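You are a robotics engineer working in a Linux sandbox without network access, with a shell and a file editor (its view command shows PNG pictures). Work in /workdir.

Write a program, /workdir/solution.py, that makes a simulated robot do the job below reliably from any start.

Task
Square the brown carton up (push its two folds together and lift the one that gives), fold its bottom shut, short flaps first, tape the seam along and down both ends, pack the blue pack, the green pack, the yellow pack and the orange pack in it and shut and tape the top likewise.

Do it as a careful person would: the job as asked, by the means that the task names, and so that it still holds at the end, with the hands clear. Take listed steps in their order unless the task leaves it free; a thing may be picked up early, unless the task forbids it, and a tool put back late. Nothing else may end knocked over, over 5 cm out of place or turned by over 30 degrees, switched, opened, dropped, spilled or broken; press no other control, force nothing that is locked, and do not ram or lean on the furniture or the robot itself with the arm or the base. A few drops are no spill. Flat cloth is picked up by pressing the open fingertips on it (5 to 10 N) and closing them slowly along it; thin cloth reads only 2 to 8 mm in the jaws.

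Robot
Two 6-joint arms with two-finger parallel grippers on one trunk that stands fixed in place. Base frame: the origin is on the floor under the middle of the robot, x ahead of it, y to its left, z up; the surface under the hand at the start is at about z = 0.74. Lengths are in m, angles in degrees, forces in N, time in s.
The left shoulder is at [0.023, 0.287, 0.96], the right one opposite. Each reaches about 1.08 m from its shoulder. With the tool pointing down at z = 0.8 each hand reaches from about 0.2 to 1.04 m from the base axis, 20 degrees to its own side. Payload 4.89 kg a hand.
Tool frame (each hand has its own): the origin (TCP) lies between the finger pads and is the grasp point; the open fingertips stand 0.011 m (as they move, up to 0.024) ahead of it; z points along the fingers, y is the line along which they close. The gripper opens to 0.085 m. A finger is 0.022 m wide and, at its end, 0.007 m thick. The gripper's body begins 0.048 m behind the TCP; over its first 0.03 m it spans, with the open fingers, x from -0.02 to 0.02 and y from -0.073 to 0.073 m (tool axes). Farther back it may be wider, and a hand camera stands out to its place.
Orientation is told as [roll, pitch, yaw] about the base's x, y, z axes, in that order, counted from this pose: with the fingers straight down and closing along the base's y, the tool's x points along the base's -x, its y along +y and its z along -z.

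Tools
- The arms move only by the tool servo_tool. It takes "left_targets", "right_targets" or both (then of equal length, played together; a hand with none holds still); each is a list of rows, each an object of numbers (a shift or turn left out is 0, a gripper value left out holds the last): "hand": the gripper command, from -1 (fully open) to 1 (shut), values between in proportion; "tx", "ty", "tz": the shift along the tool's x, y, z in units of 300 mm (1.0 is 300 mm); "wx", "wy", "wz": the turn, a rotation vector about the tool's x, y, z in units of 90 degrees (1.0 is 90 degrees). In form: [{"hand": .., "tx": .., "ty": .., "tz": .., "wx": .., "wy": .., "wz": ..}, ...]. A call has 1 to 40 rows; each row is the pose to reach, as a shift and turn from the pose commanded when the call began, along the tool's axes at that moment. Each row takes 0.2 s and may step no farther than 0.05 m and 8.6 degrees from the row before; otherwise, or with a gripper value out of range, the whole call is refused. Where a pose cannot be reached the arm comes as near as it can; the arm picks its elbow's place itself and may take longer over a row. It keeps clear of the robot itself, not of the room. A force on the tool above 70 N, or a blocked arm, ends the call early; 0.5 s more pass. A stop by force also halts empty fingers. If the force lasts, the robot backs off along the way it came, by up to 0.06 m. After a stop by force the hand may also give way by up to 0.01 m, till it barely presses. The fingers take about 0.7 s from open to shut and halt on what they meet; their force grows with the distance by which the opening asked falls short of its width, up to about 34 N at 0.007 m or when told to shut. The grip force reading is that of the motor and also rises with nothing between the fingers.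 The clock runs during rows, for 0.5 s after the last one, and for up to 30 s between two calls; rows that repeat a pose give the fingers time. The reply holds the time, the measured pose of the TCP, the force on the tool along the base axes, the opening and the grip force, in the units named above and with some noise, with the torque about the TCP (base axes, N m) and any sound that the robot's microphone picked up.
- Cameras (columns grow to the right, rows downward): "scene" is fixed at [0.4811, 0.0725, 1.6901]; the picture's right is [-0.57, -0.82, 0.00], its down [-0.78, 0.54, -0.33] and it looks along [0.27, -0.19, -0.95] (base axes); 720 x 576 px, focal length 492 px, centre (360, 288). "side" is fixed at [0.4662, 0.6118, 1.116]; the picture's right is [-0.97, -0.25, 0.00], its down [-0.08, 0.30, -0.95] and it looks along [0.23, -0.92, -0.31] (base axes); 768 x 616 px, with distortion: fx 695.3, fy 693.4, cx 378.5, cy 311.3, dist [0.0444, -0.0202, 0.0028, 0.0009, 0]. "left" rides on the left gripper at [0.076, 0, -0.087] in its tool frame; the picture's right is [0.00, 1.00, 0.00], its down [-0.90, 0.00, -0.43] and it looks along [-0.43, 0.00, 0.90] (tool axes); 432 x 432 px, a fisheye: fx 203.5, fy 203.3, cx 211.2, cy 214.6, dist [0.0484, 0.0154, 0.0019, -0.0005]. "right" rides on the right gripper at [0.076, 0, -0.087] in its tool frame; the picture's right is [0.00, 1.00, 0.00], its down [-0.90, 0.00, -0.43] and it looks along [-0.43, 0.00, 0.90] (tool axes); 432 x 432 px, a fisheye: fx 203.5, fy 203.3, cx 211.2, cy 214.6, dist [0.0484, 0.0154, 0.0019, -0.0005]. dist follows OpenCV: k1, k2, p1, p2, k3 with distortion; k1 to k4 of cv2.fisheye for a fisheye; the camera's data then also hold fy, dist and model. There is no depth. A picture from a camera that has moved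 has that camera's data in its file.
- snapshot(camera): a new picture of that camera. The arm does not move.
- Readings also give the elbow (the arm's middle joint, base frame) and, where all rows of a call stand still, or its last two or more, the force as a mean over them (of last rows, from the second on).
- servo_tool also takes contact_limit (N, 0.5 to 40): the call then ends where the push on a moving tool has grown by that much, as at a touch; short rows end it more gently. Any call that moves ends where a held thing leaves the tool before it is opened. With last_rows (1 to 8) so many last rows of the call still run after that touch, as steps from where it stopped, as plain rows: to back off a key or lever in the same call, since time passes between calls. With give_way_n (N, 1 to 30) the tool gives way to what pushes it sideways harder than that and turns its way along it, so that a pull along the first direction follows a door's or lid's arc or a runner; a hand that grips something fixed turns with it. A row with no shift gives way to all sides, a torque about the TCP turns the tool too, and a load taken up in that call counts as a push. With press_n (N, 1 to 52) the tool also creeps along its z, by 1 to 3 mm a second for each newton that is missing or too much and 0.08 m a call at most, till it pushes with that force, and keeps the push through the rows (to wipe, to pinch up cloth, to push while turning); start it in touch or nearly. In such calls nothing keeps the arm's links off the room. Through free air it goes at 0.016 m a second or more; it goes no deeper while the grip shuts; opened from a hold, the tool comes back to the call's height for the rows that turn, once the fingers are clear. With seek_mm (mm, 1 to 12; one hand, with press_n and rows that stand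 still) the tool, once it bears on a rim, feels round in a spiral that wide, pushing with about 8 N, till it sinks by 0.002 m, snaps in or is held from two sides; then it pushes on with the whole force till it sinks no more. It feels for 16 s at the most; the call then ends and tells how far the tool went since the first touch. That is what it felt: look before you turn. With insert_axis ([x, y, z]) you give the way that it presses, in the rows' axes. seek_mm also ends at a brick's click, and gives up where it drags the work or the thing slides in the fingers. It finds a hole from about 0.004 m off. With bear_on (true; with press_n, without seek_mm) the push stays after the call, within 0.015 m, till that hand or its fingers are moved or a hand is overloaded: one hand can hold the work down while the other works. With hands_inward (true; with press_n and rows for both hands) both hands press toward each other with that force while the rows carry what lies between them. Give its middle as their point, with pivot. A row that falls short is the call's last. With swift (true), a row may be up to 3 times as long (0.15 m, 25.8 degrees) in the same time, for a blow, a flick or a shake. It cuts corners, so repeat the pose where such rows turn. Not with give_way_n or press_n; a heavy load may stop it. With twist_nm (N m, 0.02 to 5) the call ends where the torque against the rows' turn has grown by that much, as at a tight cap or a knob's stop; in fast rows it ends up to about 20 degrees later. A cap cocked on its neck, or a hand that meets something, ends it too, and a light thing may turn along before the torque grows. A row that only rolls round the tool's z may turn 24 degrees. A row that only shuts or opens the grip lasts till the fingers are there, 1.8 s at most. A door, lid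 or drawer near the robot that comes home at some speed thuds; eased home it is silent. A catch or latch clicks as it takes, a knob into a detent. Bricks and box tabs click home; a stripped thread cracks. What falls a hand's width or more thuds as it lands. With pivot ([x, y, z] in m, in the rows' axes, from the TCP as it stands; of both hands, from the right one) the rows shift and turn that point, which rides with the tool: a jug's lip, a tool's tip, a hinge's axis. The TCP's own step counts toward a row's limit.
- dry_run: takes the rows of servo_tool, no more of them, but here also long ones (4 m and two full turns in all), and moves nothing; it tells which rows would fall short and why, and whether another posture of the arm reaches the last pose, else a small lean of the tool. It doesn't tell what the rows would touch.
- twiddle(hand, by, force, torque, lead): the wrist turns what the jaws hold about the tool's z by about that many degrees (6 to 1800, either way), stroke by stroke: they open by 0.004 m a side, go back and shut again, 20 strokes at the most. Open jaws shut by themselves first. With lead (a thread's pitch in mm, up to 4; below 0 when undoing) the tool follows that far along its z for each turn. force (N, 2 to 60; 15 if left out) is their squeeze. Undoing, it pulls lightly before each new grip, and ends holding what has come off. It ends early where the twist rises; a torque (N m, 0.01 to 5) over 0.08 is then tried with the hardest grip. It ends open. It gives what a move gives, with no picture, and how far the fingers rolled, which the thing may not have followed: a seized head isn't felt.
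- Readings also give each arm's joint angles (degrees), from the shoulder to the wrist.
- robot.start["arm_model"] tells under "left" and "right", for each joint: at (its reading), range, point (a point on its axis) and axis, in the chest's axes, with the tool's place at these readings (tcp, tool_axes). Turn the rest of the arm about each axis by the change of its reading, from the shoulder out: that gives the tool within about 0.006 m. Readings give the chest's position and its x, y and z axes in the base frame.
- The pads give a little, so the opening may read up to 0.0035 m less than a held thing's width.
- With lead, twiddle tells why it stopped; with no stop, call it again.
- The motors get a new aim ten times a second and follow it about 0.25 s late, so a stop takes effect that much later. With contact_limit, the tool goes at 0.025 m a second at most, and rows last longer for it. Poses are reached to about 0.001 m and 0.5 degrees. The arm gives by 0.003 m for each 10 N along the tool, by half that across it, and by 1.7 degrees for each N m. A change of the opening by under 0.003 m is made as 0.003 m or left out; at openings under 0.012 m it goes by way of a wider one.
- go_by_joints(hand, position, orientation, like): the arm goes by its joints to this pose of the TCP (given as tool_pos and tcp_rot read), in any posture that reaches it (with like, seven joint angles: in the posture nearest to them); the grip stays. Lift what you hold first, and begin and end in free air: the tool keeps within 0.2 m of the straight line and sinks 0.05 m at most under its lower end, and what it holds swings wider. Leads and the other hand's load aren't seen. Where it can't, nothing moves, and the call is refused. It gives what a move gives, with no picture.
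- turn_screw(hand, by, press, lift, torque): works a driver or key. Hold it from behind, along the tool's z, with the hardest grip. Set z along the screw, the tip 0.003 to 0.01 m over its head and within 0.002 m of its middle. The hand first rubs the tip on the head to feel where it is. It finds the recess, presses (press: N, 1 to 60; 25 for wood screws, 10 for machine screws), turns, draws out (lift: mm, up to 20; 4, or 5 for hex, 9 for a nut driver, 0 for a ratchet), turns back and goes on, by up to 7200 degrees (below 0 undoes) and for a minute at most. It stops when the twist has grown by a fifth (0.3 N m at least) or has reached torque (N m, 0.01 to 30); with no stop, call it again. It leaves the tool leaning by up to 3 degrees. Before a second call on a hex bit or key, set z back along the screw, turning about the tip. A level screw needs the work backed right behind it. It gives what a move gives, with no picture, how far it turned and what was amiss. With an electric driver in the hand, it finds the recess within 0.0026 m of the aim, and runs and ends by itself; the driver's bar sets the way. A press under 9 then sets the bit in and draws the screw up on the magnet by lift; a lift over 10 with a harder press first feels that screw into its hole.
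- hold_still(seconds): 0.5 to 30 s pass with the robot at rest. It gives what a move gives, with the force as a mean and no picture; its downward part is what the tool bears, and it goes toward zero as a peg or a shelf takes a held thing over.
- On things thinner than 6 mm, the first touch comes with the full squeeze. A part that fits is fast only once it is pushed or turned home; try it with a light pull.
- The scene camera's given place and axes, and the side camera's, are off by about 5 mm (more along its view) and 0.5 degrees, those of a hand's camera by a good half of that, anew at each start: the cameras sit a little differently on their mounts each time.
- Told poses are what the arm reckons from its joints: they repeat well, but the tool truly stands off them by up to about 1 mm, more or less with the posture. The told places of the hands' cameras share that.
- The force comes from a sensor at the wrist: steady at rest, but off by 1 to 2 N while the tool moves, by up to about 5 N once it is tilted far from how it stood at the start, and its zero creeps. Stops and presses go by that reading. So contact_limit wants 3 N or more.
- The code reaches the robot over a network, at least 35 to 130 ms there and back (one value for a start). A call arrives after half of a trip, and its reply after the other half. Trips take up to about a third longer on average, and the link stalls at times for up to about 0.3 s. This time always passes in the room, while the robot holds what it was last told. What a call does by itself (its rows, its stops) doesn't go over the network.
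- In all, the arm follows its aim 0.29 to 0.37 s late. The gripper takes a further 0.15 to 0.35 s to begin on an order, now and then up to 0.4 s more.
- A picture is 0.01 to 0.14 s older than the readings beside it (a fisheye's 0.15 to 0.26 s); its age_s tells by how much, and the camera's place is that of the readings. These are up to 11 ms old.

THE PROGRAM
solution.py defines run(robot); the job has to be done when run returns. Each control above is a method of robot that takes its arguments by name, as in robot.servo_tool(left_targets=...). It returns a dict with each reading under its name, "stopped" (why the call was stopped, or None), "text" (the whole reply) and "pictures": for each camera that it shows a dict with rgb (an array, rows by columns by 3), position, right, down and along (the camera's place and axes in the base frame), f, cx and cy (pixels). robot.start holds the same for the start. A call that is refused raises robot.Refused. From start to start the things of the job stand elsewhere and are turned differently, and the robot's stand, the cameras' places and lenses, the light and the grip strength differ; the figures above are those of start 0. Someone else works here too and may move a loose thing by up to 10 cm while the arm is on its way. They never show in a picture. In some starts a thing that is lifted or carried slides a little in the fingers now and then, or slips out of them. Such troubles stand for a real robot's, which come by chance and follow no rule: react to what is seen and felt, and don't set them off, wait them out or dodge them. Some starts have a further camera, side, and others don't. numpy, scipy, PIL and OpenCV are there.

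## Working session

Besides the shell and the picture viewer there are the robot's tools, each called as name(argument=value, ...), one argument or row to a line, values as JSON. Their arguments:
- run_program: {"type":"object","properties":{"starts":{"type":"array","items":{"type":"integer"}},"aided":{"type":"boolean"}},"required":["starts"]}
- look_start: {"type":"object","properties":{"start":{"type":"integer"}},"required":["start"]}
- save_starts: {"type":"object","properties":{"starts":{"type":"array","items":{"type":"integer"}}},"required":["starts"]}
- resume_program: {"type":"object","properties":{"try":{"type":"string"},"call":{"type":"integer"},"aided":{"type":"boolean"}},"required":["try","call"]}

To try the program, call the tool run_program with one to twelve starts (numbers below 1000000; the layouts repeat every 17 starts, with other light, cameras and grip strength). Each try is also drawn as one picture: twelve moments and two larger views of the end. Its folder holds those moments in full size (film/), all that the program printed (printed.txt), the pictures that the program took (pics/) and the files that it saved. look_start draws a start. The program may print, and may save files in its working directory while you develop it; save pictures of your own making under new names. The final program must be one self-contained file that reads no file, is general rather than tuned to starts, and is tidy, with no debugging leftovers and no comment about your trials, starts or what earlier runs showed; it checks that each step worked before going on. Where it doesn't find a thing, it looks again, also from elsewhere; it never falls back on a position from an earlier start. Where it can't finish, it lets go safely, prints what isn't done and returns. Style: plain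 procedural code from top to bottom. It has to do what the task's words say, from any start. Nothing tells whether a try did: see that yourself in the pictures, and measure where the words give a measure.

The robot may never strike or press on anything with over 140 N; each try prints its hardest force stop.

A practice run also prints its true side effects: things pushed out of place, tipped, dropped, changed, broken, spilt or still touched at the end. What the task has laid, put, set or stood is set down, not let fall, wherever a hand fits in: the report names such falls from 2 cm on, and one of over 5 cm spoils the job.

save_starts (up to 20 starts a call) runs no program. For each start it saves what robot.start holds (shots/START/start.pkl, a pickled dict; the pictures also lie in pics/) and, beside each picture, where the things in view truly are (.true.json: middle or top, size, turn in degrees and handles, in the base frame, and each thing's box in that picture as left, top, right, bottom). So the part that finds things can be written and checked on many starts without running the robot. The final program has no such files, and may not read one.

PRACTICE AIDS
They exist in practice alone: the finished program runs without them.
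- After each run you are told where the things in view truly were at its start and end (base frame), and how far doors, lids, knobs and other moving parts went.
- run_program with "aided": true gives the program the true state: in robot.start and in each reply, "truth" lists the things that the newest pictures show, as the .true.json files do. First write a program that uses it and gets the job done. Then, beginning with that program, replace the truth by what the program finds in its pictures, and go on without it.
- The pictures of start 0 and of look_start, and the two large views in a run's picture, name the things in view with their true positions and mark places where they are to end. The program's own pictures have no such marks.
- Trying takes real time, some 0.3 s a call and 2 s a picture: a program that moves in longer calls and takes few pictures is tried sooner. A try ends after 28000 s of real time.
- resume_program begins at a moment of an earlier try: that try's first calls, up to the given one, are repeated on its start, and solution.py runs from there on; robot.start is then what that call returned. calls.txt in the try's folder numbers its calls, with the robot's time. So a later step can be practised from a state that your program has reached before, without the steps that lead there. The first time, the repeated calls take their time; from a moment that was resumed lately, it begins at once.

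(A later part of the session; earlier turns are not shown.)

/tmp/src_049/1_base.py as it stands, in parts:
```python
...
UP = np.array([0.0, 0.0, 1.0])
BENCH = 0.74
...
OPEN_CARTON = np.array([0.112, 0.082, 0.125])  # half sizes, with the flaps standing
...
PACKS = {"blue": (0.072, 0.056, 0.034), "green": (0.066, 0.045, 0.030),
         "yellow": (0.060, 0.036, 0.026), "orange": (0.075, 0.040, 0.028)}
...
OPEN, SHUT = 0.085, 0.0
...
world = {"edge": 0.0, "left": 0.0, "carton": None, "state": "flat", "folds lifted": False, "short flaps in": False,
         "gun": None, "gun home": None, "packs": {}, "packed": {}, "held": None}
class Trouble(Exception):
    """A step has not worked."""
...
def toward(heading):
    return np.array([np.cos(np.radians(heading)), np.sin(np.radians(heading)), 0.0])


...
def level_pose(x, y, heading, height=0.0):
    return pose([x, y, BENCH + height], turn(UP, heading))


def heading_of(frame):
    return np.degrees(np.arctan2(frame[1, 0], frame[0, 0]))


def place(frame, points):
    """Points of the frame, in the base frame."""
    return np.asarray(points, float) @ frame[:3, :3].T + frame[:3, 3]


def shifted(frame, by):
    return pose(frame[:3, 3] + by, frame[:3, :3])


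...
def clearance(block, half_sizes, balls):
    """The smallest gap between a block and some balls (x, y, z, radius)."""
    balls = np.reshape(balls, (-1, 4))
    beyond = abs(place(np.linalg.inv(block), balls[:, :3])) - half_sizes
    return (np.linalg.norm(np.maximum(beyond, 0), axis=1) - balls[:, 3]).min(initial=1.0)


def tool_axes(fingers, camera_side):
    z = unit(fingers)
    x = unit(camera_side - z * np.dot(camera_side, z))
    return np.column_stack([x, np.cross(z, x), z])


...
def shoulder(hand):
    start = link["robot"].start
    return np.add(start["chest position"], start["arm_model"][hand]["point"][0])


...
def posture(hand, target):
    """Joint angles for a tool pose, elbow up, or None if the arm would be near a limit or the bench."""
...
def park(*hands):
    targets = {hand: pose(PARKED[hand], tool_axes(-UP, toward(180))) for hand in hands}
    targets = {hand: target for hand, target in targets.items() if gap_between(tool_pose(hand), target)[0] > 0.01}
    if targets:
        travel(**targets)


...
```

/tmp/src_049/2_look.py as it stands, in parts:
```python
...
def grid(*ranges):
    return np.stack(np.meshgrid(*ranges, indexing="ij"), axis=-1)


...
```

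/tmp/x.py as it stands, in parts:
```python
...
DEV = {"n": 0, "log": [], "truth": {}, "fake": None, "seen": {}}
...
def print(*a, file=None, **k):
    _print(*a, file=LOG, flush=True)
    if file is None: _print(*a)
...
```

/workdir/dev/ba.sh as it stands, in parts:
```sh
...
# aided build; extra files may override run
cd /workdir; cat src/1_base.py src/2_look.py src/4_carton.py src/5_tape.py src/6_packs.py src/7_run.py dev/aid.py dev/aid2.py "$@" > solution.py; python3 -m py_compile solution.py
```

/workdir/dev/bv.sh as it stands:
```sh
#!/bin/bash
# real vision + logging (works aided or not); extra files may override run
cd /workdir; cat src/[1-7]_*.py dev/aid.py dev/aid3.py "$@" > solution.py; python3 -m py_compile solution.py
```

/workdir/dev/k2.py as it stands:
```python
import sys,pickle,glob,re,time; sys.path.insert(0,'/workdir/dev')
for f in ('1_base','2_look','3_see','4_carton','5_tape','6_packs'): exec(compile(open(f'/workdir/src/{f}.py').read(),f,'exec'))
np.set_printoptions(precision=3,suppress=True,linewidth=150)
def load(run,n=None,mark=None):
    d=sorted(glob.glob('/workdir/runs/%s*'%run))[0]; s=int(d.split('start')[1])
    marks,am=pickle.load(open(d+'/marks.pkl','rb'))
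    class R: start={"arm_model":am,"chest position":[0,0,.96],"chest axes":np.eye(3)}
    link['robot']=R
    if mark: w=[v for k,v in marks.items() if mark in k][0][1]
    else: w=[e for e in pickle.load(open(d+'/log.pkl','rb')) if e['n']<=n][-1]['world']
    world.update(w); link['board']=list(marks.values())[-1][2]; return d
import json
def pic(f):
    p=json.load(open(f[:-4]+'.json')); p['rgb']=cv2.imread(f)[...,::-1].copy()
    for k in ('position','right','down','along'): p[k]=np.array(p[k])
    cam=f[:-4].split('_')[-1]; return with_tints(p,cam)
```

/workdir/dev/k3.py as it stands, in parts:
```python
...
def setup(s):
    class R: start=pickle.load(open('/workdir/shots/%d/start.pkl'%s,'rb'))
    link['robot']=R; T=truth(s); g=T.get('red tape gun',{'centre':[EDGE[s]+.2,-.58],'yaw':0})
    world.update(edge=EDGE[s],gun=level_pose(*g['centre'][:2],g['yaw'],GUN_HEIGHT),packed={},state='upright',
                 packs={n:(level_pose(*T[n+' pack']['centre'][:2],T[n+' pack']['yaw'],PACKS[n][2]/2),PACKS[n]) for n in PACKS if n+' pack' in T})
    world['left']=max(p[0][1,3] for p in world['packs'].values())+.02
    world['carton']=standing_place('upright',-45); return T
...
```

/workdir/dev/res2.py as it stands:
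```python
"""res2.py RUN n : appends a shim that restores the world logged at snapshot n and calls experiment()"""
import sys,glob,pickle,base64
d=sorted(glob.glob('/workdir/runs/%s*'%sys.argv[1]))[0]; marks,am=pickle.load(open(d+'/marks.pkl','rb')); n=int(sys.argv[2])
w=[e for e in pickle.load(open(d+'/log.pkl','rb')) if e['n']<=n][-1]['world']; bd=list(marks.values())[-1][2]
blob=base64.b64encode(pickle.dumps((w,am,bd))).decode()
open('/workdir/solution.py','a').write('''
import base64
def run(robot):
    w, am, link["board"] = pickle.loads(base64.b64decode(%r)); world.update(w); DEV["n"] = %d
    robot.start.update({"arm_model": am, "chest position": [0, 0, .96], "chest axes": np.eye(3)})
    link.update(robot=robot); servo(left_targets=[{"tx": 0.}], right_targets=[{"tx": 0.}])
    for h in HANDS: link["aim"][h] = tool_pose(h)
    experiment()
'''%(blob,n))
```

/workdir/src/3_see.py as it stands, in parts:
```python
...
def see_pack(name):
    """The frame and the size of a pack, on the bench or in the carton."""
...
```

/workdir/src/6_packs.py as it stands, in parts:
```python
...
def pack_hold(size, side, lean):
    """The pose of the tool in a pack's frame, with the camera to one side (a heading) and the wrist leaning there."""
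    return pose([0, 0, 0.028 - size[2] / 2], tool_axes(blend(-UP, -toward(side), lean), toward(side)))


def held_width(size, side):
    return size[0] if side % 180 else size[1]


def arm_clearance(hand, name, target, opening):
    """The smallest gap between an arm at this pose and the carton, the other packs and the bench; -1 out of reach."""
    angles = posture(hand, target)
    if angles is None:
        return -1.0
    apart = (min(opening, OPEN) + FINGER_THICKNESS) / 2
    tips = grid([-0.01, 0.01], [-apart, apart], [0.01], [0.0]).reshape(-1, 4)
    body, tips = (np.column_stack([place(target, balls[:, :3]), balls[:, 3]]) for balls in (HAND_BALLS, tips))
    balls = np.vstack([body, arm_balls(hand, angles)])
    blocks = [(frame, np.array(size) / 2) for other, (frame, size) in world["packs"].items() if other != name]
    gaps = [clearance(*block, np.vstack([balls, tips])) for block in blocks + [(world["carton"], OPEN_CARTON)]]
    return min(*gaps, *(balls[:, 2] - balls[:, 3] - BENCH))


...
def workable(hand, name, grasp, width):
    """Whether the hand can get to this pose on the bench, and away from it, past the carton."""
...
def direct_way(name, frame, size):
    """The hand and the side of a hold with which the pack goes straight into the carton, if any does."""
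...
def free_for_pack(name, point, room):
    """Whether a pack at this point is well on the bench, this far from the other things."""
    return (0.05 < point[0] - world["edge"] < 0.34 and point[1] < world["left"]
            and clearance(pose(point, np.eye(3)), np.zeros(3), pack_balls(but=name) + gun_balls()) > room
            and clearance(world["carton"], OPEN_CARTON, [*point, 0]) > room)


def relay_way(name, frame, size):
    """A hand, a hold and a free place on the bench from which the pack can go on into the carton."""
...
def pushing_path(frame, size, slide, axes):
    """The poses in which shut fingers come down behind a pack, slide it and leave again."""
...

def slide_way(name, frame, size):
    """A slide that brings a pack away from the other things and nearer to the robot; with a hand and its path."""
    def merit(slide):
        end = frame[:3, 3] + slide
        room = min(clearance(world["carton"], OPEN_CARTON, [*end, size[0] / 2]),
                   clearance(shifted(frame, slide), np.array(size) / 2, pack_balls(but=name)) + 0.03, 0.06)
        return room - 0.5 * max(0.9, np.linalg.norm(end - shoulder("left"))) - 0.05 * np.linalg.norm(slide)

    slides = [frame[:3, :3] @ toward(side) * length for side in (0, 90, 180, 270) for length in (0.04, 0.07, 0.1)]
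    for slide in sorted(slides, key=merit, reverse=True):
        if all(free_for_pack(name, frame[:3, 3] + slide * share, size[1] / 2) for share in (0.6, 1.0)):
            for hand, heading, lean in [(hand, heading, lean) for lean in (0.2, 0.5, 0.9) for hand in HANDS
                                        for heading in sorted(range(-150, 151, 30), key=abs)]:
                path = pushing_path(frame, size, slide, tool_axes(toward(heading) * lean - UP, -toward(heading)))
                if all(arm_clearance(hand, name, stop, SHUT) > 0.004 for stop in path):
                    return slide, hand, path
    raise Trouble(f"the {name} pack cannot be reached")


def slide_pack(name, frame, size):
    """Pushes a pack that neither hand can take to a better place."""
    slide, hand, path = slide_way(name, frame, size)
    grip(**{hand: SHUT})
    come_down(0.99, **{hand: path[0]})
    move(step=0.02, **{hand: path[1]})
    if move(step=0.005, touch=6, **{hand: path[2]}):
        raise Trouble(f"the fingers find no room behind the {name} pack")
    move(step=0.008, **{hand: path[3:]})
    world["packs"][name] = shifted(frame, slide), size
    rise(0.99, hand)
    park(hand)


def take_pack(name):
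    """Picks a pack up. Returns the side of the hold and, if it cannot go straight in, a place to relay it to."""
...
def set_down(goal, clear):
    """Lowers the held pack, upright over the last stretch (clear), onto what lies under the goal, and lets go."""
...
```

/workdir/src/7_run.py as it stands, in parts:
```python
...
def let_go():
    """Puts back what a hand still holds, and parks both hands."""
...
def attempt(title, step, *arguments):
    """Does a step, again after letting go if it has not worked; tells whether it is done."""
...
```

```bash
cd /workdir; cat > dev/x2.py <<'EOF'


def experiment():
    global direct_way
    park("left", "right")
    for name in ("blue", "green", "orange"):
        frame, size = see_pack(name)
        try:
            slide, hand, path = slide_way(name, frame, size)
            print(name, "from", frame[:2, 3], heading_of(frame), "slide", slide, hand, path[0][:3, 2])
            slide_pack(name, frame, size)
        except Trouble as t:
            print(t); let_go()
        frame, size = see_pack(name); print("   now", frame[:2, 3], heading_of(frame))
    real, ok = direct_way, workable
    def only_long(hand, name, grasp, width):
        caller = sys._getframe(1).f_code.co_name
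        return ok(hand, name, grasp, width) and (caller != "relay_way" or width == PACKS[name][0])
    def no_direct(name, frame, size):
        return None if sys._getframe(1).f_code.co_name == "take_pack" and not DEV.get(name) else real(name, frame, size)
    globals()["workable"] = only_long; direct_way = no_direct
    for name in ("blue", "yellow"):
        try:
            see_pack(name)
            side, relay = take_pack(name); print(name, side, relay[:2, 3], heading_of(relay)); set_down(relay, 0.09); DEV[name] = 1
        except Trouble as t:
            print(t); let_go()
        print(attempt("pack the %s pack" % name, pack_one, name))
    attempt("take the hands clear", let_go)
EOF
bash dev/bv.sh dev/x2.py; python3 dev/res2.py 050_start112 238
```

```text
(no output)
```

resume_program(
  try="049_start112",
  call=263,
  aided=true,
)

```text
start 112: the program ran to its end; ended at 1361 s after 231 calls; force stops 0; side effects: none; picture: runs/056_start112/film.png
truly, at the start (base frame, m): brown carton middle [0.827, -0.314, 0.742], turned -66.0 degrees; blue pack middle [0.8, -0.103, 0.757], turned -9.0 degrees; brown carton inside top [0.788, -0.331, 0.818], turned -66.0 degrees; green pack middle [0.933, -0.106, 0.755], turned -156.0 degrees; yellow pack middle [0.885, 0.009, 0.753], turned 160.0 degrees; orange pack middle [0.776, -0.011, 0.754], turned 52.0 degrees; brown carton left bottom flap middle [0.739, -0.32, 0.748], turned to 0.0 degrees (shut 90.0, open 0.0); brown carton front bottom flap middle [0.748, -0.349, 0.742], turned to 0.0 degrees (shut 90.0, open 0.0); brown carton back bottom flap middle [0.808, -0.486, 0.751], turned to 0.0 degrees (shut 90.0, open 0.0); brown carton left wall middle [0.814, -0.286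, 0.748], turned to 2.0 degrees (shut 90.0, open 0.0); brown carton right bottom flap middle [0.824, -0.512, 0.744], turned to -0.0 degrees (shut 90.0, open 0.0); brown carton back wall middle [0.887, -0.451, 0.751], turned to 178.0 degrees (shut 90.0, open 0.0)
truly, at the end (base frame, m): brown carton middle [0.863, -0.256, 0.79], turned -45.0 degrees; blue pack middle [0.85, -0.178, 0.757], turned 2.0 degrees; brown carton inside top [0.809, -0.311, 0.748], turned -45.0 degrees; green pack middle [0.924, -0.072, 0.755], turned -168.0 degrees; yellow pack middle [0.861, 0.006, 0.753], turned 180.0 degrees; orange pack middle [0.789, 0.023, 0.754], turned 50.0 degrees; brown carton back top flap middle [0.757, -0.367, 0.876], turned to 1.1 degrees (shut 90.0, open 0.0)
truly, parts that move: brown carton left bottom flap turns from 90 (shut) to 0 (open) degrees: 0 at the start, 0 to 89.8 on the way, 89.8 at the end; brown carton front bottom flap turns from 90 (shut) to 0 (open) degrees: 0 at the start, 0 to 90.1 on the way, 90.1 at the end; brown carton back bottom flap turns from 90 (shut) to 0 (open) degrees: 0 at the start, 0 to 90 on the way, 90 at the end; brown carton left wall turns from 90 (shut) to 0 (open) degrees: 2 at the start, 2 to 88.8 on the way, 88.8 at the end; brown carton right bottom flap turns from 90 (shut) to 0 (open) degrees: -0 at the start, -0 to 89.8 on the way, 89.8 at the end; brown carton back wall turns from 90 (shut) to 0 (open) degrees: 178 at the start, 91.2 to 178 on the way, 91.2 at the end; brown carton left top flap turns from 90 (shut) to 0 (open) degrees: -0 at the start, -0 to -0 on the way, -0 at the end; brown carton front top flap turns from 90 (shut) to 0 (open) degrees: 0.9 at the start, 0.9 to 0.9 on the way, 0.9 at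 the end
blue from [ 0.8448 -0.1399] -3.925916 slide [-0.0027 -0.0399  0.    ] right [ 0.     -0.1961 -0.9806]
   now [ 0.85   -0.1753] 3.435176
green from [ 0.9291 -0.1079] 22.974822 slide [-0.0156  0.0368  0.    ] right [ 0.1961  0.     -0.9806]
   now [ 0.919 -0.075] 10.086507
orange from [ 0.7724 -0.0143] 52.13494800000001 slide [0.0246 0.0316 0.    ] left [ 0.1961  0.     -0.9806]
   now [0.7967 0.0109] 48.448637999999995
the blue pack cannot be reached
Trying to pack the blue pack: the blue pack cannot be reached.
Trying to pack the blue pack: the blue pack cannot be reached.
Trying to pack the blue pack: the blue pack cannot be reached.
Trying to pack the blue pack: the blue pack cannot be reached.
Trying to pack the blue pack: the blue pack cannot be reached.
Trying to pack the blue pack: the blue pack cannot be reached.
False
the fingers find no room behind the yellow pack
Trying to pack the yellow pack: the fingers find no room behind the yellow pack.
Trying to pack the yellow pack: the fingers find no room behind the yellow pack.
Trying to pack the yellow pack: the fingers find no room behind the yellow pack.
Trying to pack the yellow pack: the fingers find no room behind the yellow pack.
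Trying to pack the yellow pack: the fingers find no room behind the yellow pack.
Trying to pack the yellow pack: the fingers find no room behind the yellow pack.
False
```

```bash
cd /workdir; grep -n "slide_pack\|>> .* yellow 0.[789]\|==" runs/056_start112/moves.txt | cut -c1-260 | sed -n 1,90p
```

```text
6:   >> 242 yellow 0.88 [0.8797 0.0044 0.753 ]  -5.3 -4.6 h0.2 ([0.885, 0.009, 0.753], 0)
10:   >> 243 yellow 0.89 [0.8799 0.0064 0.753 ]  -5.1 -2.6 h-1.1 ([0.885, 0.009, 0.753], 0)
14:245 t598 grip:305 slide_pack:1383 experiment:1628 | l [0.3994, 0.4492, 1.0973] F[0.5, 0.0, 0.8] g0.0000 r [0.4009, -0.5003, 1.1002] F[0.3, 0.4, 0.3] g0.0000 
15:246 t603 travel:328 come_down:335 slide_pack:1384 | l [0.3991, 0.4494, 1.0973] F[0.2, 0.5, 0.9] g0.0000 r [0.8209, -0.0716, 0.9914] F[0.1, 0.2, 0.8] g0.0000 
16:247 t605 come_down:336 slide_pack:1384 experiment:1628 | l [0.3993, 0.4492, 1.0973] F[0.3, 0.2, 0.7] g0.0000 r [0.8484, -0.0592, 0.9285] F[-0.5, 0.6, 0.4] g0.0000 
17:248 t606 slide_pack:1385 experiment:1628 | l [0.3993, 0.4492, 1.0973] F[0.3, 0.7, 0.5] g0.0000 r [0.8482, -0.0788, 0.831] F[-0.1, 0.2, 0.6] g0.0000 
18:249 t609 slide_pack:1386 experiment:1628 | l [0.3994, 0.4492, 1.0973] F[0.2, 0.3, 0.4] g0.0000 r [0.8484, -0.0882, 0.7808] F[0.0, 0.4, 0.6] g0.0000 
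19:250 t615 slide_pack:1388 experiment:1628 | l [0.3994, 0.4491, 1.0973] F[0.5, 0.5, 0.5] g0.0000 r [0.8455, -0.0995, 0.9278] F[-0.5, 0.2, -0.2] g0.0000 
20:251 t616 rise:340 slide_pack:1390 experiment:1628 | l [0.3994, 0.4492, 1.0973] F[0.1, 0.1, 0.7] g0.0000 r [0.8453, -0.0997, 0.9921] F[0.0, -0.1, -0.9] g0.0000 
21:252 t621 travel:328 park:348 slide_pack:1391 | l [0.3993, 0.4491, 1.0973] F[0.0, -0.1, 0.7] g0.0000 r [0.3996, -0.4986, 1.1008] F[-0.5, 0.0, 0.3] g0.0000 
25:   >> 254 yellow 0.90 [0.8844 0.016  0.753 ]  -0.6 7.0 h0.2 ([0.885, 0.009, 0.753], 0)
30:   >> 256 yellow 0.87 [0.8829 0.0117 0.753 ]  -2.1 2.7 h-1.1 ([0.885, 0.009, 0.753], 0)
35:   >> 258 yellow 0.89 [0.8836 0.0151 0.753 ]  -1.4 6.1 h-0.5 ([0.885, 0.009, 0.753], 0)
42:   >> 261 yellow 0.94 [0.8819 0.0061 0.753 ]  -3.1 -2.9 h0.2 ([0.885, 0.009, 0.753], 0)
46:263 t652 grip:305 slide_pack:1383 experiment:1628 | l [0.4003, 0.4502, 1.0989] F[0.4, 0.2, 1.1] g0.0000 r [0.3995, -0.4986, 1.0986] F[0.0, 0.0, 0.2] g0.0000 
47:264 t658 travel:328 come_down:335 slide_pack:1384 | l [0.4004, 0.4503, 1.0989] F[0.6, 0.2, 0.9] g0.0000 r [0.9132, -0.1486, 0.992] F[0.1, -0.1, -0.1] g0.0000 
48:265 t659 come_down:336 slide_pack:1384 experiment:1628 | l [0.4002, 0.4501, 1.099] F[0.7, 0.3, 0.7] g0.0000 r [0.9134, -0.1485, 0.9285] F[0.2, -0.2, -0.4] g0.0000 
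49:266 t661 slide_pack:1385 experiment:1628 | l [0.4002, 0.4501, 1.099] F[0.7, 0.4, 0.8] g0.0000 r [0.9329, -0.1481, 0.8303] F[0.2, 0.4, 0.3] g0.0000 
50:267 t664 slide_pack:1386 experiment:1628 | l [0.4002, 0.4501, 1.099] F[0.6, 0.3, 0.9] g0.0000 r [0.9424, -0.1478, 0.7811] F[0.1, 0.4, -0.3] g0.0000 
51:268 t669 slide_pack:1388 experiment:1628 | l [0.4002, 0.45, 1.099] F[0.8, 0.5, 0.7] g0.0000 r [0.8979, -0.1121, 0.9283] F[0.0, 0.6, -0.8] g0.0000 
52:269 t671 rise:340 slide_pack:1390 experiment:1628 | l [0.4003, 0.45, 1.099] F[0.7, 0.7, 0.6] g0.0000 r [0.8981, -0.1122, 0.9921] F[0.0, 0.3, -0.6] g0.0000 
53:270 t676 travel:328 park:348 slide_pack:1391 | l [0.4004, 0.4498, 1.099] F[0.7, 0.3, 0.6] g0.0000 r [0.4004, -0.5015, 1.0973] F[0.3, 0.1, 0.3] g0.0000 
57:   >> 272 yellow 0.90 [0.8818 0.0036 0.753 ]  -3.2 -5.4 h-1.1 ([0.885, 0.009, 0.753], 0)
64:   >> 275 yellow 0.90 [0.8795 0.0049 0.753 ]  -5.5 -4.1 h-0.5 ([0.885, 0.009, 0.753], 0)
68:277 t700 grip:305 slide_pack:1383 experiment:1628 | l [0.3998, 0.451, 1.0979] F[0.6, 0.1, 0.5] g0.0000 r [0.4007, -0.5014, 1.0975] F[0.2, 0.3, 0.2] g0.0000 
69:278 t704 travel:328 come_down:335 slide_pack:1384 | l [0.7039, -0.0591, 0.989] F[1.0, 0.9, 0.8] g0.0000 r [0.4005, -0.5015, 1.0975] F[-0.3, 0.2, 0.2] g0.0000 
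70:279 t706 come_down:336 slide_pack:1384 experiment:1628 | l [0.7045, -0.0587, 0.925] F[0.7, 1.2, 0.7] g0.0000 r [0.4006, -0.5014, 1.0975] F[-0.4, 0.2, 0.2] g0.0000 
71:280 t708 slide_pack:1385 experiment:1628 | l [0.7242, -0.0579, 0.8276] F[0.0, 0.1, 0.8] g0.0000 r [0.4007, -0.5014, 1.0975] F[-0.1, -0.3, 0.2] g0.0000 
72:281 t710 slide_pack:1386 experiment:1628 | l [0.7343, -0.0585, 0.7783] F[0.8, 0.6, 0.2] g0.0000 r [0.4006, -0.5014, 1.0975] F[-0.4, -0.1, 0.6] g0.0000 
73:282 t716 slide_pack:1388 experiment:1628 | l [0.7288, -0.0271, 0.9254] F[0.3, 0.3, -0.1] g0.0000 r [0.4007, -0.5014, 1.0975] F[-0.4, 0.0, 0.6] g0.0000 
74:283 t718 rise:340 slide_pack:1390 experiment:1628 | l [0.7287, -0.0271, 0.9894] F[0.8, 0.6, 0.1] g0.0000 r [0.4007, -0.5014, 1.0975] F[-0.3, -0.1, 0.5] g0.0000 
75:284 t722 travel:328 park:348 slide_pack:1391 | l [0.4002, 0.4496, 1.1009] F[0.7, -0.1, 0.3] g0.0000 r [0.4006, -0.5014, 1.0975] F[-0.1, 0.2, 0.2] g0.0000 
79:   >> 286 yellow 0.87 [0.8817 0.0053 0.753 ]  -3.3 -3.7 h-1.1 ([0.885, 0.009, 0.753], 0)
86:   >> 289 yellow 0.88 [0.8854 0.0165 0.753 ]  0.4 7.5 h-0.5 ([0.885, 0.009, 0.753], 0)
90:== 290 pack the blue pack
94:   >> 292 yellow 0.88 [0.8848 0.0157 0.753 ]  -0.2 6.7 h-1.1 ([0.885, 0.009, 0.753], 0)
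101:   >> 295 yellow 0.89 [0.885  0.0167 0.753 ]  0.0 7.7 h-1.1 ([0.885, 0.009, 0.753], 0)
108:   >> 298 yellow 0.88 [0.8846 0.0172 0.753 ]  -0.4 8.2 h-1.1 ([0.885, 0.009, 0.753], 0)
115:   >> 301 yellow 0.91 [0.8833 0.0168 0.753 ]  -1.7 7.8 h-2.4 ([0.885, 0.009, 0.753], 0)
122:   >> 304 yellow 0.92 [0.8847 0.0168 0.753 ]  -0.3 7.8 h-1.1 ([0.885, 0.009, 0.753], 0)
129:   >> 307 yellow 0.87 [0.8849 0.0167 0.753 ]  -0.1 7.7 h-1.1 ([0.885, 0.009, 0.753], 0)
137:   >> 310 yellow 0.91 [0.8831 0.0034 0.753 ]  -1.9 -5.6 h-2.4 ([0.885, 0.009, 0.753], 0)
140:312 t852 grip:305 slide_pack:1383 take_pack:1400 | l [0.3998, 0.4503, 1.0978] F[-0.1, -0.4, 0.4] g0.0000 r [0.3992, -0.4993, 1.0985] F[-0.1, 0.6, 0.0] g0.0000 
141:313 t858 travel:328 come_down:335 slide_pack:1384 | l [0.8641, 0.0386, 0.9924] F[0.3, -0.6, 0.8] g0.0000 r [0.399, -0.4994, 1.0985] F[-0.3, 0.0, 0.6] g0.0000 
142:314 t859 come_down:336 slide_pack:1384 take_pack:1400 | l [0.8642, 0.0383, 0.9283] F[0.5, 0.0, 0.2] g0.0000 r [0.3992, -0.4993, 1.0985] F[0.0, 0.2, 0.1] g0.0000 
143:315 t861 slide_pack:1385 take_pack:1400 experiment:1642 | l [0.8841, 0.0383, 0.8299] F[0.8, -0.7, 0.6] g0.0000 r [0.3991, -0.4993, 1.0985] F[-0.1, -0.1, 0.1] g0.0000 
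144:316 t864 slide_pack:1386 take_pack:1400 experiment:1642 | l [0.8934, 0.0383, 0.7816] F[1.2, 0.5, 1.6] g0.0000 r [0.3992, -0.4993, 1.0985] F[0.2, 0.3, 0.5] g0.0000 
145:317 t870 slide_pack:1388 take_pack:1400 experiment:1642 | l [0.8488, 0.001, 0.9284] F[0.6, 0.0, -0.1] g0.0000 r [0.399, -0.4994, 1.0985] F[0.2, 0.3, 0.5] g0.0000 
146:318 t871 rise:340 slide_pack:1390 take_pack:1400 | l [0.8488, 0.001, 0.9923] F[0.3, 0.1, 0.1] g0.0000 r [0.399, -0.4994, 1.0985] F[0.1, 0.1, 0.4] g0.0000 
147:319 t876 travel:328 park:348 slide_pack:1391 | l [0.3992, 0.4494, 1.0984] F[0.5, -0.5, 0.5] g0.0000 r [0.3991, -0.4994, 1.0985] F[-0.1, 0.4, 0.6] g0.0000 
154:   >> 324 yellow 0.89 [ 0.8668 -0.0384  0.753 ]  -4.2 -3.4 h-1.1 ([0.871, -0.035, 0.753], 0)
157:326 t896 grip:305 slide_pack:1383 take_pack:1400 | l [0.4016, 0.4515, 1.0996] F[0.5, -0.4, 0.8] g0.0000 r [0.4006, -0.5007, 1.0978] F[-0.1, 0.1, 0.3] g0.0000 
158:327 t902 travel:328 come_down:335 slide_pack:1384 | l [0.8293, -0.0727, 0.9872] F[0.5, -0.2, -0.1] g0.0000 r [0.4006, -0.501, 1.0978] F[-0.5, 0.0, 0.4] g0.0000 
159:328 t904 come_down:336 slide_pack:1384 take_pack:1400 | l [0.8293, -0.0715, 0.9247] F[0.4, -0.5, 0.2] g0.0000 r [0.4006, -0.5007, 1.0978] F[-0.2, 0.1, 0.5] g0.0000 
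160:329 t905 slide_pack:1385 take_pack:1400 experiment:1642 | l [0.8486, -0.0716, 0.826] F[0.6, 0.0, 0.2] g0.0000 r [0.4006, -0.5007, 1.0979] F[-0.3, -0.2, 0.2] g0.0000 
161:330 t908 slide_pack:1386 take_pack:1400 experiment:1642 | l [0.8589, -0.0716, 0.777] F[0.6, -0.2, 0.3] g0.0000 r [0.4007, -0.5006, 1.0978] F[-0.3, 0.4, 0.1] g0.0000 
162:331 t914 slide_pack:1388 take_pack:1400 experiment:1642 | l [0.8333, -0.032, 0.9245] F[1.0, -0.5, 0.3] g0.0000 r [0.4006, -0.5007, 1.0978] F[-0.4, 0.2, 0.4] g0.0000 
163:332 t915 rise:340 slide_pack:1390 take_pack:1400 | l [0.8336, -0.0317, 0.9882] F[0.3, -0.3, -0.1] g0.0000 r [0.4007, -0.5006, 1.0978] F[0.0, 0.4, 0.4] g0.0000 
164:333 t921 travel:328 park:348 slide_pack:1391 | l [0.4, 0.4507, 1.0987] F[-0.2, -1.0, 0.4] g0.0000 r [0.4005, -0.5006, 1.0978] F[-0.2, 0.5, 0.3] g0.0000 
171:   >> 338 yellow 0.91 [ 0.8715 -0.0002  0.753 ]  -4.5 -4.2 h1.0 ([0.876, 0.004, 0.753], 0)
174:340 t944 grip:305 slide_pack:1383 take_pack:1400 | l [0.4, 0.4497, 1.0985] F[0.4, -0.8, 0.6] g0.0000 r [0.3997, -0.5, 1.0986] F[-0.2, 0.2, 0.3] g0.0000 
175:341 t949 travel:328 come_down:335 slide_pack:1384 | l [0.4, 0.4498, 1.0985] F[0.5, -0.2, 0.6] g0.0000 r [0.8259, -0.0705, 0.992] F[-1.1, 0.2, 0.3] g0.0000 
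176:342 t950 come_down:336 slide_pack:1384 take_pack:1400 | l [0.3999, 0.4495, 1.0987] F[0.7, -0.6, 0.6] g0.0000 r [0.8258, -0.0707, 0.9137] F[-1.4, 0.3, 0.9] g0.0000 
177:343 t952 slide_pack:1385 take_pack:1400 experiment:1642 | l [0.3999, 0.4495, 1.0987] F[0.5, -0.6, 0.2] g0.0000 r [0.8261, -0.0259, 0.8238] F[-1.3, -0.1, 0.9] g0.0000 
178:344 t955 slide_pack:1386 take_pack:1400 experiment:1642 | l [0.4, 0.4494, 1.0986] F[0.4, -0.7, -0.1] g0.0000 r [0.8264, -0.0062, 0.7857] F[-1.1, 0.0, 0.6] g0.0000 stopped in row 10 (right hand): the force on the tool changed by as much as was asked; the
183:== 347 pack the yellow pack
187:   >> 349 yellow 0.89 [0.872  0.0008 0.753 ]  -4.0 -3.2 h-0.2 ([0.876, 0.004, 0.753], 0)
190:351 t979 grip:305 slide_pack:1383 take_pack:1400 | l [0.4002, 0.4502, 1.0975] F[0.6, -0.9, 0.1] g0.0000 r [0.3997, -0.4998, 1.0979] F[-0.4, 0.3, 0.5] g0.0000 
191:352 t984 travel:328 come_down:335 slide_pack:1384 | l [0.4, 0.4503, 1.0976] F[0.1, -0.5, 0.2] g0.0000 r [0.8252, -0.0672, 0.9911] F[-1.3, -0.1, 0.9] g0.0000 
192:353 t985 come_down:336 slide_pack:1384 take_pack:1400 | l [0.4001, 0.4503, 1.0976] F[0.0, -1.0, 0.4] g0.0000 r [0.8257, -0.0674, 0.9121] F[-1.2, -0.4, 0.9] g0.0000 
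193:354 t987 slide_pack:1385 take_pack:1400 pack_one:1455 | l [0.4001, 0.4503, 1.0975] F[0.4, -0.4, 0.6] g0.0000 r [0.8254, -0.0234, 0.8228] F[-0.7, 0.0, 0.7] g0.0000 
194:355 t990 slide_pack:1386 take_pack:1400 pack_one:1455 | l [0.4002, 0.4503, 1.0975] F[0.2, -0.3, 0.6] g0.0000 r [0.8259, -0.0044, 0.7865] F[-0.7, -0.2, 0.6] g0.0000 stopped in row 10 (right hand): the force on the tool changed by as much as was asked; the
202:   >> 360 yellow 0.92 [0.8724 0.0008 0.753 ]  -3.6 -3.2 h-0.2 ([0.876, 0.004, 0.753], 0)
205:362 t1014 grip:305 slide_pack:1383 take_pack:1400 | l [0.4018, 0.452, 1.0977] F[0.4, -0.9, -0.2] g0.0000 r [0.4018, -0.501, 1.1008] F[-0.2, 0.2, 0.0] g0.0000 
206:363 t1019 travel:328 come_down:335 slide_pack:1384 | l [0.4018, 0.4521, 1.0977] F[0.8, -0.3, 0.1] g0.0000 r [0.8257, -0.0692, 0.9888] F[-0.9, -0.5, 0.7] g0.0000 
207:364 t1020 come_down:336 slide_pack:1384 take_pack:1400 | l [0.4018, 0.4518, 1.0977] F[0.5, -0.4, 0.6] g0.0000 r [0.8259, -0.0695, 0.9093] F[-1.4, 0.6, 1.1] g0.0000 
208:365 t1022 slide_pack:1385 take_pack:1400 pack_one:1455 | l [0.4018, 0.4518, 1.0977] F[0.1, -0.5, -0.1] g0.0000 r [0.8259, -0.0247, 0.82] F[-1.0, 0.0, 1.4] g0.0000 
209:366 t1024 slide_pack:1386 take_pack:1400 pack_one:1455 | l [0.4018, 0.4519, 1.0977] F[0.8, -0.5, 0.1] g0.0000 r [0.8261, -0.0065, 0.7842] F[-0.8, -0.2, 1.0] g0.0000 stopped in row 10 (right hand): the force on the tool changed by as much as was asked; the
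217:   >> 371 yellow 0.90 [0.8718 0.0005 0.753 ]  -4.2 -3.5 h-0.2 ([0.876, 0.004, 0.753], 0)
220:373 t1049 grip:305 slide_pack:1383 take_pack:1400 | l [0.3981, 0.4484, 1.096] F[0.4, -0.5, 0.3] g0.0000 r [0.4003, -0.4994, 1.0989] F[0.1, 0.5, 0.1] g0.0000 
221:374 t1053 travel:328 come_down:335 slide_pack:1384 | l [0.3978, 0.4487, 1.0961] F[0.6, -0.1, 0.4] g0.0000 r [0.8252, -0.0695, 0.9889] F[-0.4, 0.1, 0.5] g0.0000 
222:375 t1055 come_down:336 slide_pack:1384 take_pack:1400 | l [0.3979, 0.4484, 1.096] F[0.8, -0.3, 0.2] g0.0000 r [0.8255, -0.0695, 0.9101] F[-0.6, 0.1, 1.0] g0.0000 
223:376 t1056 slide_pack:1385 take_pack:1400 pack_one:1455 | l [0.3979, 0.4484, 1.0961] F[0.6, -0.3, -0.2] g0.0000 r [0.8254, -0.0255, 0.8201] F[-1.0, 0.0, 1.2] g0.0000 
224:377 t1059 slide_pack:1386 take_pack:1400 pack_one:1455 | l [0.398, 0.4484, 1.096] F[1.3, -0.6, 0.0] g0.0000 r [0.8256, -0.0033, 0.7759] F[-0.9, -0.1, 0.9] g0.0000 
225:378 t1066 slide_pack:1388 take_pack:1400 pack_one:1455 | l [0.398, 0.4483, 1.096] F[0.9, -0.3, 0.2] g0.0000 r [0.8644, -0.0767, 0.91] F[-1.0, 0.0, 0.5] g0.0000 
226:379 t1067 rise:340 slide_pack:1390 take_pack:1400 | l [0.3981, 0.4484, 1.096] F[0.9, -0.4, 0.2] g0.0000 r [0.8649, -0.0759, 0.9882] F[-0.8, 0.3, 0.2] g0.0000 
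227:380 t1072 travel:328 park:348 slide_pack:1391 | l [0.398, 0.4483, 1.096] F[0.6, -0.9, -0.4] g0.0000 r [0.4002, -0.5008, 1.0997] F[-0.1, 0.5, 0.6] g0.0000 
234:   >> 385 yellow 0.87 [0.9082 0.0012 0.753 ]  -3.8 -1.8 h-0.8 ([0.912, 0.003, 0.753], 0)
237:387 t1095 grip:305 slide_pack:1383 take_pack:1400 | l [0.3994, 0.4501, 1.1001] F[0.7, -1.3, 0.1] g0.0000 r [0.4008, -0.5013, 1.0974] F[0.1, 0.5, -0.3] g0.0000 
238:388 t1101 travel:328 come_down:335 slide_pack:1384 | l [0.8839, 0.0037, 0.991] F[0.9, 0.4, -0.1] g0.0000 r [0.4007, -0.5013, 1.0975] F[-0.1, 0.3, 0.7] g0.0000 
```

```bash
cd /workdir; python3 - <<'EOF'
def sub(f,a,b):
    s=open(f).read(); assert s.count(a)==1,(f,a,s.count(a)); open(f,'w').write(s.replace(a,b))
f='src/6_packs.py'
sub(f,'''def arm_clearance(''','''def room_for(balls, name):
    """The smallest gap between some balls and the carton or a pack other than the named one."""
    blocks = [(frame, np.array(size) / 2) for other, (frame, size) in world["packs"].items() if other != name]
    return min(clearance(*block, balls) for block in blocks + [(world["carton"], OPEN_CARTON)])


def arm_clearance(''')
sub(f,'''    blocks = [(frame, np.array(size) / 2) for other, (frame, size) in world["packs"].items() if other != name]
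    gaps = [clearance(*block, np.vstack([balls, tips])) for block in blocks + [(world["carton"], OPEN_CARTON)]]
    return min(*gaps, *(balls[:, 2] - balls[:, 3] - BENCH))
''','''    return min(room_for(np.vstack([balls, tips]), name), *(balls[:, 2] - balls[:, 3] - BENCH))
''')
s=open(f).read()
i,j=s.index('def slide_way('),s.index('def slide_pack(')
s=s[:i]+'''def slide_way(name, frame, size):
    """A slide that gives the hands more room at a pack or brings it nearer; with a hand and its path."""
    def merit(slide):
        room = max(arm_clearance(hand, name, shifted(frame, slide) @ pack_hold(size, side, lean), size[1] + 0.02)
                   for hand in HANDS for side in (0, 180) for lean in (12, -25, 25))
        return np.clip(room, -0.03, 0.02) - 0.1 * np.linalg.norm(frame[:3, 3] + slide - shoulder("left"))

    def free(slide):
        footprint = place(frame, grid(*[np.linspace(-1, 1, 5) * (span / 2 - 0.004) for span in size[:2]], [0]))
        swept = [[*(point + slide * share), 0] for point in footprint.reshape(-1, 3) for share in (0.4, 0.7, 1.0)]
        return room_for(swept, name) > 0 and free_for_pack(name, frame[:3, 3] + slide, 0.0)

    slides = [frame[:3, :3] @ toward(side) * length for side in (0, 90, 180, 270) for length in (0.04, 0.07, 0.1)]
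    slants = [tool_axes(toward(heading) * lean - UP, toward(heading + camera)) for lean in (0.2, 0.5, 0.9)
              for camera in (180, 0) for heading in sorted(range(-150, 151, 30), key=abs)]
    for slide in sorted(filter(free, slides), key=merit, reverse=True):
        for hand, axes in [(hand, axes) for axes in slants for hand in HANDS]:
            path = pushing_path(frame, size, slide, axes)
            if all(arm_clearance(hand, name, stop, SHUT) > 0.008 for stop in path[::-1]):
                return slide, hand, path
    raise Trouble(f"the {name} pack cannot be reached")


'''+s[j:]
open(f,'w').write(s)
EOF
time python3 dev/k3.py 16 | grep -v "^7 .*o:NONE(0.30,0.00,h-66) slide l [^s]*$" | tail -n +17
cat > /tmp/t.py <<'EOF'
__name__='x'
exec(open('/workdir/dev/k3.py').read())
load('050_start112',238)
for c in ((.8125,-.305),(.8125,-.30),(.815,-.295)):
    world["carton"] = level_pose(*c, -46.5, 0.0515)
    f=level_pose(0.846, -0.141, -4, 0.017); size = PACKS["blue"]; world["packs"]["blue"] = f, size
    print(direct_way('blue',f,size), (relay_way('blue',f,size) or [None])[:3])
    try: sl,h,p=slide_way('blue',f,size); print(sl,h,p[0][:3,2],p[0][:3,0])
    except Trouble as t: print(t)
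setup(7)
for n in ('blue','green','yellow'): del world['packs'][n]
f,size=world['packs']['orange']; sl,h,p=slide_way('orange',f,size); print(sl,h,p[0][:3,2],p[0][:3,0],p[2][:3,3],posture(h,p[2]))
EOF
python3 /tmp/t.py
```

```text
16 [ 0.723 -0.16 ] b:R g:L y:l180/25>(0.06,0.22)R o:R
7 [ 0.815 -0.18 ] b:l90/12>(0.06,0.27)R g:l0/-10>(0.06,0.21)R y:l180/12>(0.06,0.21)R o:NONE(0.30,0.00,h-66) slide l [-0.09 -0.04] z[ 0.6 -0.3]L[6s]
10 [ 0.815 -0.31 ] b:R g:NONE(0.30,-0.12,h-153) NOSLIDE FAIL[16s] y:R o:R
7 [ 0.815 -0.18 ] b:R g:l0/-10>(0.06,0.21)R y:l180/25>(0.06,0.21)R o:NONE(0.30,0.00,h-66) slide l [-0.09 -0.04] z[ 0.6 -0.3]L[4s]
10 [ 0.815 -0.31 ] b:NONE(0.06,-0.14,h-22) slide l [0.01 0.04] z[ 0.4 -0.2]R g:R y:R o:R
7 [ 0.815 -0.18 ] b:R g:l0/-10>(0.06,0.21)R y:l180/12>(0.06,0.21)R o:NONE(0.30,0.00,h-66) slide l [-0.09 -0.04] z[ 0.6 -0.3]L[6s]
14 [ 0.71 -0.1 ] b:L g:NONE(0.14,0.06,h-174) slide l [-0.01  0.1 ] z[-0.4 -0.2]L y:L o:L
7 [ 0.815 -0.18 ] b:R g:l0/-10>(0.06,0.21)R y:l180/12>(0.06,0.21)R o:NONE(0.30,0.00,h-66) slide l [-0.09 -0.04] z[ 0.6 -0.3]L[6s]
10 [ 0.815 -0.31 ] b:NONE(0.16,-0.13,h7) slide r [ 0.   -0.04] z[ 0.1 -0.2] NOSLIDE FAIL[23s] g:R y:R o:R
12 [ 0.71  -0.275] b:NONE(0.09,-0.13,h111) slide l [-0.04 -0.01] z[ 0.4 -0.2]R[3s] g:R y:R o:R
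1 [ 0.753 -0.185] b:NONE(0.09,-0.01,h-168) slide l [0.04 0.01] z[ 0.2 -0.1]L[5s] g:R y:l0/12>(0.06,0.21)R o:R
7 [ 0.815 -0.18 ] b:R g:l0/-10>(0.06,0.21)R y:l180/25>(0.06,0.21)R o:NONE(0.30,0.00,h-66) slide l [-0.09 -0.04] z[ 0.6 -0.3]L[5s]
7 [ 0.815 -0.18 ] b:R g:l0/-10>(0.06,0.21)R y:l270/38>(0.06,0.21)R o:NONE(0.30,0.00,h-66) slide l [-0.09 -0.04] z[ 0.6 -0.3]R[3s]
15 [ 0.711 -0.245] b:R g:R y:NONE(0.13,-0.09,h-129) slide l [-0.08  0.06] z[-0.1 -0.2]R o:l0/12>(0.06,0.21)R
7 [ 0.815 -0.18 ] b:R g:l0/-10>(0.06,0.21)R y:l180/12>(0.06,0.21)R o:NONE(0.30,0.00,h-66) slide l [-0.09 -0.04] z[ 0.6 -0.3]L[5s]
7 [ 0.815 -0.18 ] b:R g:l0/-10>(0.06,0.21)R y:l180/25>(0.06,0.21)R o:NONE(0.30,0.00,h-66) slide l [-0.09 -0.04] z[ 0.6 -0.3]L[4s]
10 [ 0.815 -0.31 ] b:R g:NONE(0.32,-0.09,h-164) NOSLIDE FAIL[9s] y:R o:R
12 [ 0.71  -0.275] b:NONE(0.07,-0.14,h146) slide l [0.04 0.06] z[ 0.4 -0.2]R g:R y:R o:R
7 [ 0.815 -0.18 ] b:R g:l0/-10>(0.06,0.21)R y:l180/25>(0.06,0.21)R o:NONE(0.30,0.00,h-66) slide l [-0.09 -0.04] z[ 0.6 -0.3]L[4s]
10 [ 0.815 -0.31 ] b:NONE(0.15,-0.14,h-19) slide r [-0.07  0.02] z[ 0.2 -0.4]R g:R y:R o:R
5 [ 0.71 -0.11] b:L g:L y:L o:NONE(0.12,0.06,h-90) slide l [-0.04  0.  ] z[ 0.2 -0.4] slide l [ 0.04 -0.  ] z[ 0.2 -0.1] slide l [0.04 0.01] z[ 0.2 -0.4]L[12s]
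7 [ 0.815 -0.18 ] b:R g:l0/-10>(0.06,0.21)R y:l180/12>(0.06,0.21)R o:NONE(0.30,0.00,h-66) slide l [-0.09 -0.04] z[ 0.6 -0.3]L[6s]
6 [ 0.717 -0.14 ] b:NONE(0.25,-0.10,h151) NOSLIDE FAIL[10s] g:L y:L o:R
7 [ 0.815 -0.18 ] b:R g:NONE(0.18,-0.06,h24) slide l [-0.04  0.09] z[ 0.  -0.7]R[2s] y:l180/12>(0.06,0.21)R o:NONE(0.30,0.00,h-66) slide l [-0.09 -0.04] z[ 0.6 -0.3]L[6s]
10 [ 0.815 -0.31 ] b:NONE(0.04,-0.15,h14) slide l [0.07 0.02] z[ 0.  -0.2] slide l [0.04 0.01] z[ 0.4 -0.2]R[3s] g:R y:R o:R
7 [ 0.815 -0.18 ] b:R g:l0/-10>(0.06,0.21)R y:l180/25>(0.06,0.21)R o:NONE(0.30,0.00,h-66) slide l [-0.09 -0.04] z[ 0.6 -0.3]L[6s]
0 [ 0.71 -0.2 ] b:NONE(0.12,-0.03,h-49) slide l [-0.05 -0.05] z[ 0.4 -0.2] NOSLIDE FAIL[5s] g:R y:R o:R
4 [ 0.755 -0.145] b:NONE(0.10,0.04,h-24) slide l [-0.04  0.02] z[ 0.  -0.2]R g:l0/12>(0.06,0.20)R y:l180/12>(0.06,0.20)R o:l0/12>(0.06,0.20)R
5 [ 0.71 -0.11] b:NONE(0.41,0.14,h-145) slide l [-0.08 -0.06] z[0.4 0. ]L g:L y:L o:L
7 [ 0.815 -0.18 ] b:l0/12>(0.06,0.27)R g:l0/-10>(0.06,0.21)R y:l180/12>(0.06,0.21)R o:NONE(0.30,0.00,h-66) slide l [-0.09 -0.04] z[ 0.6 -0.3]L[5s]
8 [ 0.71 -0.1 ] b:L g:L y:NONE(0.15,0.08,h-139) slide l [-0.07  0.08] z[ 0.  -0.4]L o:L
2 [ 0.71  -0.145] b:NONE(0.07,0.01,h-91) NOSLIDE FAIL[4s] g:L y:L o:R
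7 [ 0.815 -0.18 ] b:R g:l0/-10>(0.06,0.21)R y:l180/12>(0.06,0.21)R o:NONE(0.30,0.00,h-66) slide l [-0.09 -0.04] z[ 0.6 -0.3]L[6s]
14 [ 0.71 -0.1 ] b:L g:NONE(0.09,0.08,h-173) slide l [0.07 0.01] z[ 0.2 -0.1]L y:L o:L
16 [ 0.723 -0.16 ] b:NONE(0.07,0.01,h-109) slide l [0.02 0.07] z[ 0.4 -0.2]R g:L y:l180/25>(0.06,0.22)R o:R
Counter({'direct': 888, 'relay': 164, 'none': 36, 'long': 13, 'noslide': 6})
None [None]
the blue pack cannot be reached
None [None]
the blue pack cannot be reached
None [None]
the blue pack cannot be reached
[-0.091 -0.041  0.   ] left [ 0.579 -0.334 -0.743] [-0.644  0.372 -0.669] [1.029 0.026 0.774] [ 11.977  84.913  21.225 146.697  78.057 -13.599]
real	5m1.702s
user	5m0.794s
sys	0m0.462s
```

```bash
cd /workdir; cat > /tmp/t.py <<'EOF'
__name__='x'
exec(open('/workdir/dev/k3.py').read())
load('050_start112',238); print(world['carton'][:2,3],heading_of(world['carton']),world['edge'],world['left'])
world["carton"] = level_pose(.8125,-.305, -46.5, 0.0515)
f=level_pose(0.846, -0.141, -4, 0.017); size = PACKS["blue"]; world["packs"]["blue"] = f, size
for hand in HANDS:
  for side in (0,180,90,270):
    print(hand,side,[ '%d: %.0f/%.0f%s'%(lean,*[1000*arm_clearance(hand,'blue',shifted(f@pack_hold(size,side,lean),UP*u),held_width(size,side)+.02) for u in (0,.09)],'W'*int(workable(hand,'blue',f@pack_hold(size,side,lean),held_width(size,side)))) for lean in (-50,-38,-25,-10,0,12,25,38,50)])
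EOF
python3 /tmp/t.py
```

```text
[ 0.813 -0.31 ] -45.00000000000001 0.6980000000000003 0.025634
left 0 ['-50: -22/-22', '-38: -22/-22', '-25: -18/-18', '-10: -1000/-1000', '0: -1000/-1000', '12: -1000/-1000', '25: -1000/-1000', '38: -1000/-1000', '50: -1000/-1000']
left 180 ['-50: -1000/-1000', '-38: -1000/-1000', '-25: -1000/-1000', '-10: -1000/-1000', '0: -1000/-1000', '12: -1000/-1000', '25: -18/-18', '38: -22/-22', '50: -22/-22']
left 90 ['-50: -1000/-1000', '-38: -1000/-1000', '-25: -1000/-1000', '-10: -1000/-1000', '0: -1000/-1000', '12: -1000/-1000', '25: 11/-1000', '38: 10/16W', '50: -5/16']
left 270 ['-50: 11/16W', '-38: 12/16W', '-25: 9/-1000', '-10: -1000/-1000', '0: -1000/-1000', '12: -1000/-1000', '25: -1000/-1000', '38: -1000/-1000', '50: -1000/-1000']
right 0 ['-50: -22/-22', '-38: -24/-22', '-25: -22/-18', '-10: -9/-9', '0: -2/-2', '12: 6/6', '25: -1000/-1000', '38: -1000/-1000', '50: -1000/-1000']
right 180 ['-50: -1000/-1000', '-38: -1000/-1000', '-25: -1000/-1000', '-10: 4/4', '0: -2/-2', '12: -10/-10', '25: -22/-18', '38: -24/-22', '50: -22/-22']
right 90 ['-50: -47/-22', '-38: -45/-22', '-25: -39/-15', '-10: -10/-2', '0: 4/8', '12: 9/18W', '25: 11/17', '38: 10/16', '50: -1000/-1000']
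right 270 ['-50: -1000/-1000', '-38: 12/16', '-25: 9/17', '-10: -12/17', '0: -24/7', '12: -25/-11', '25: -39/-25', '38: -45/-25', '50: -47/-25']
```

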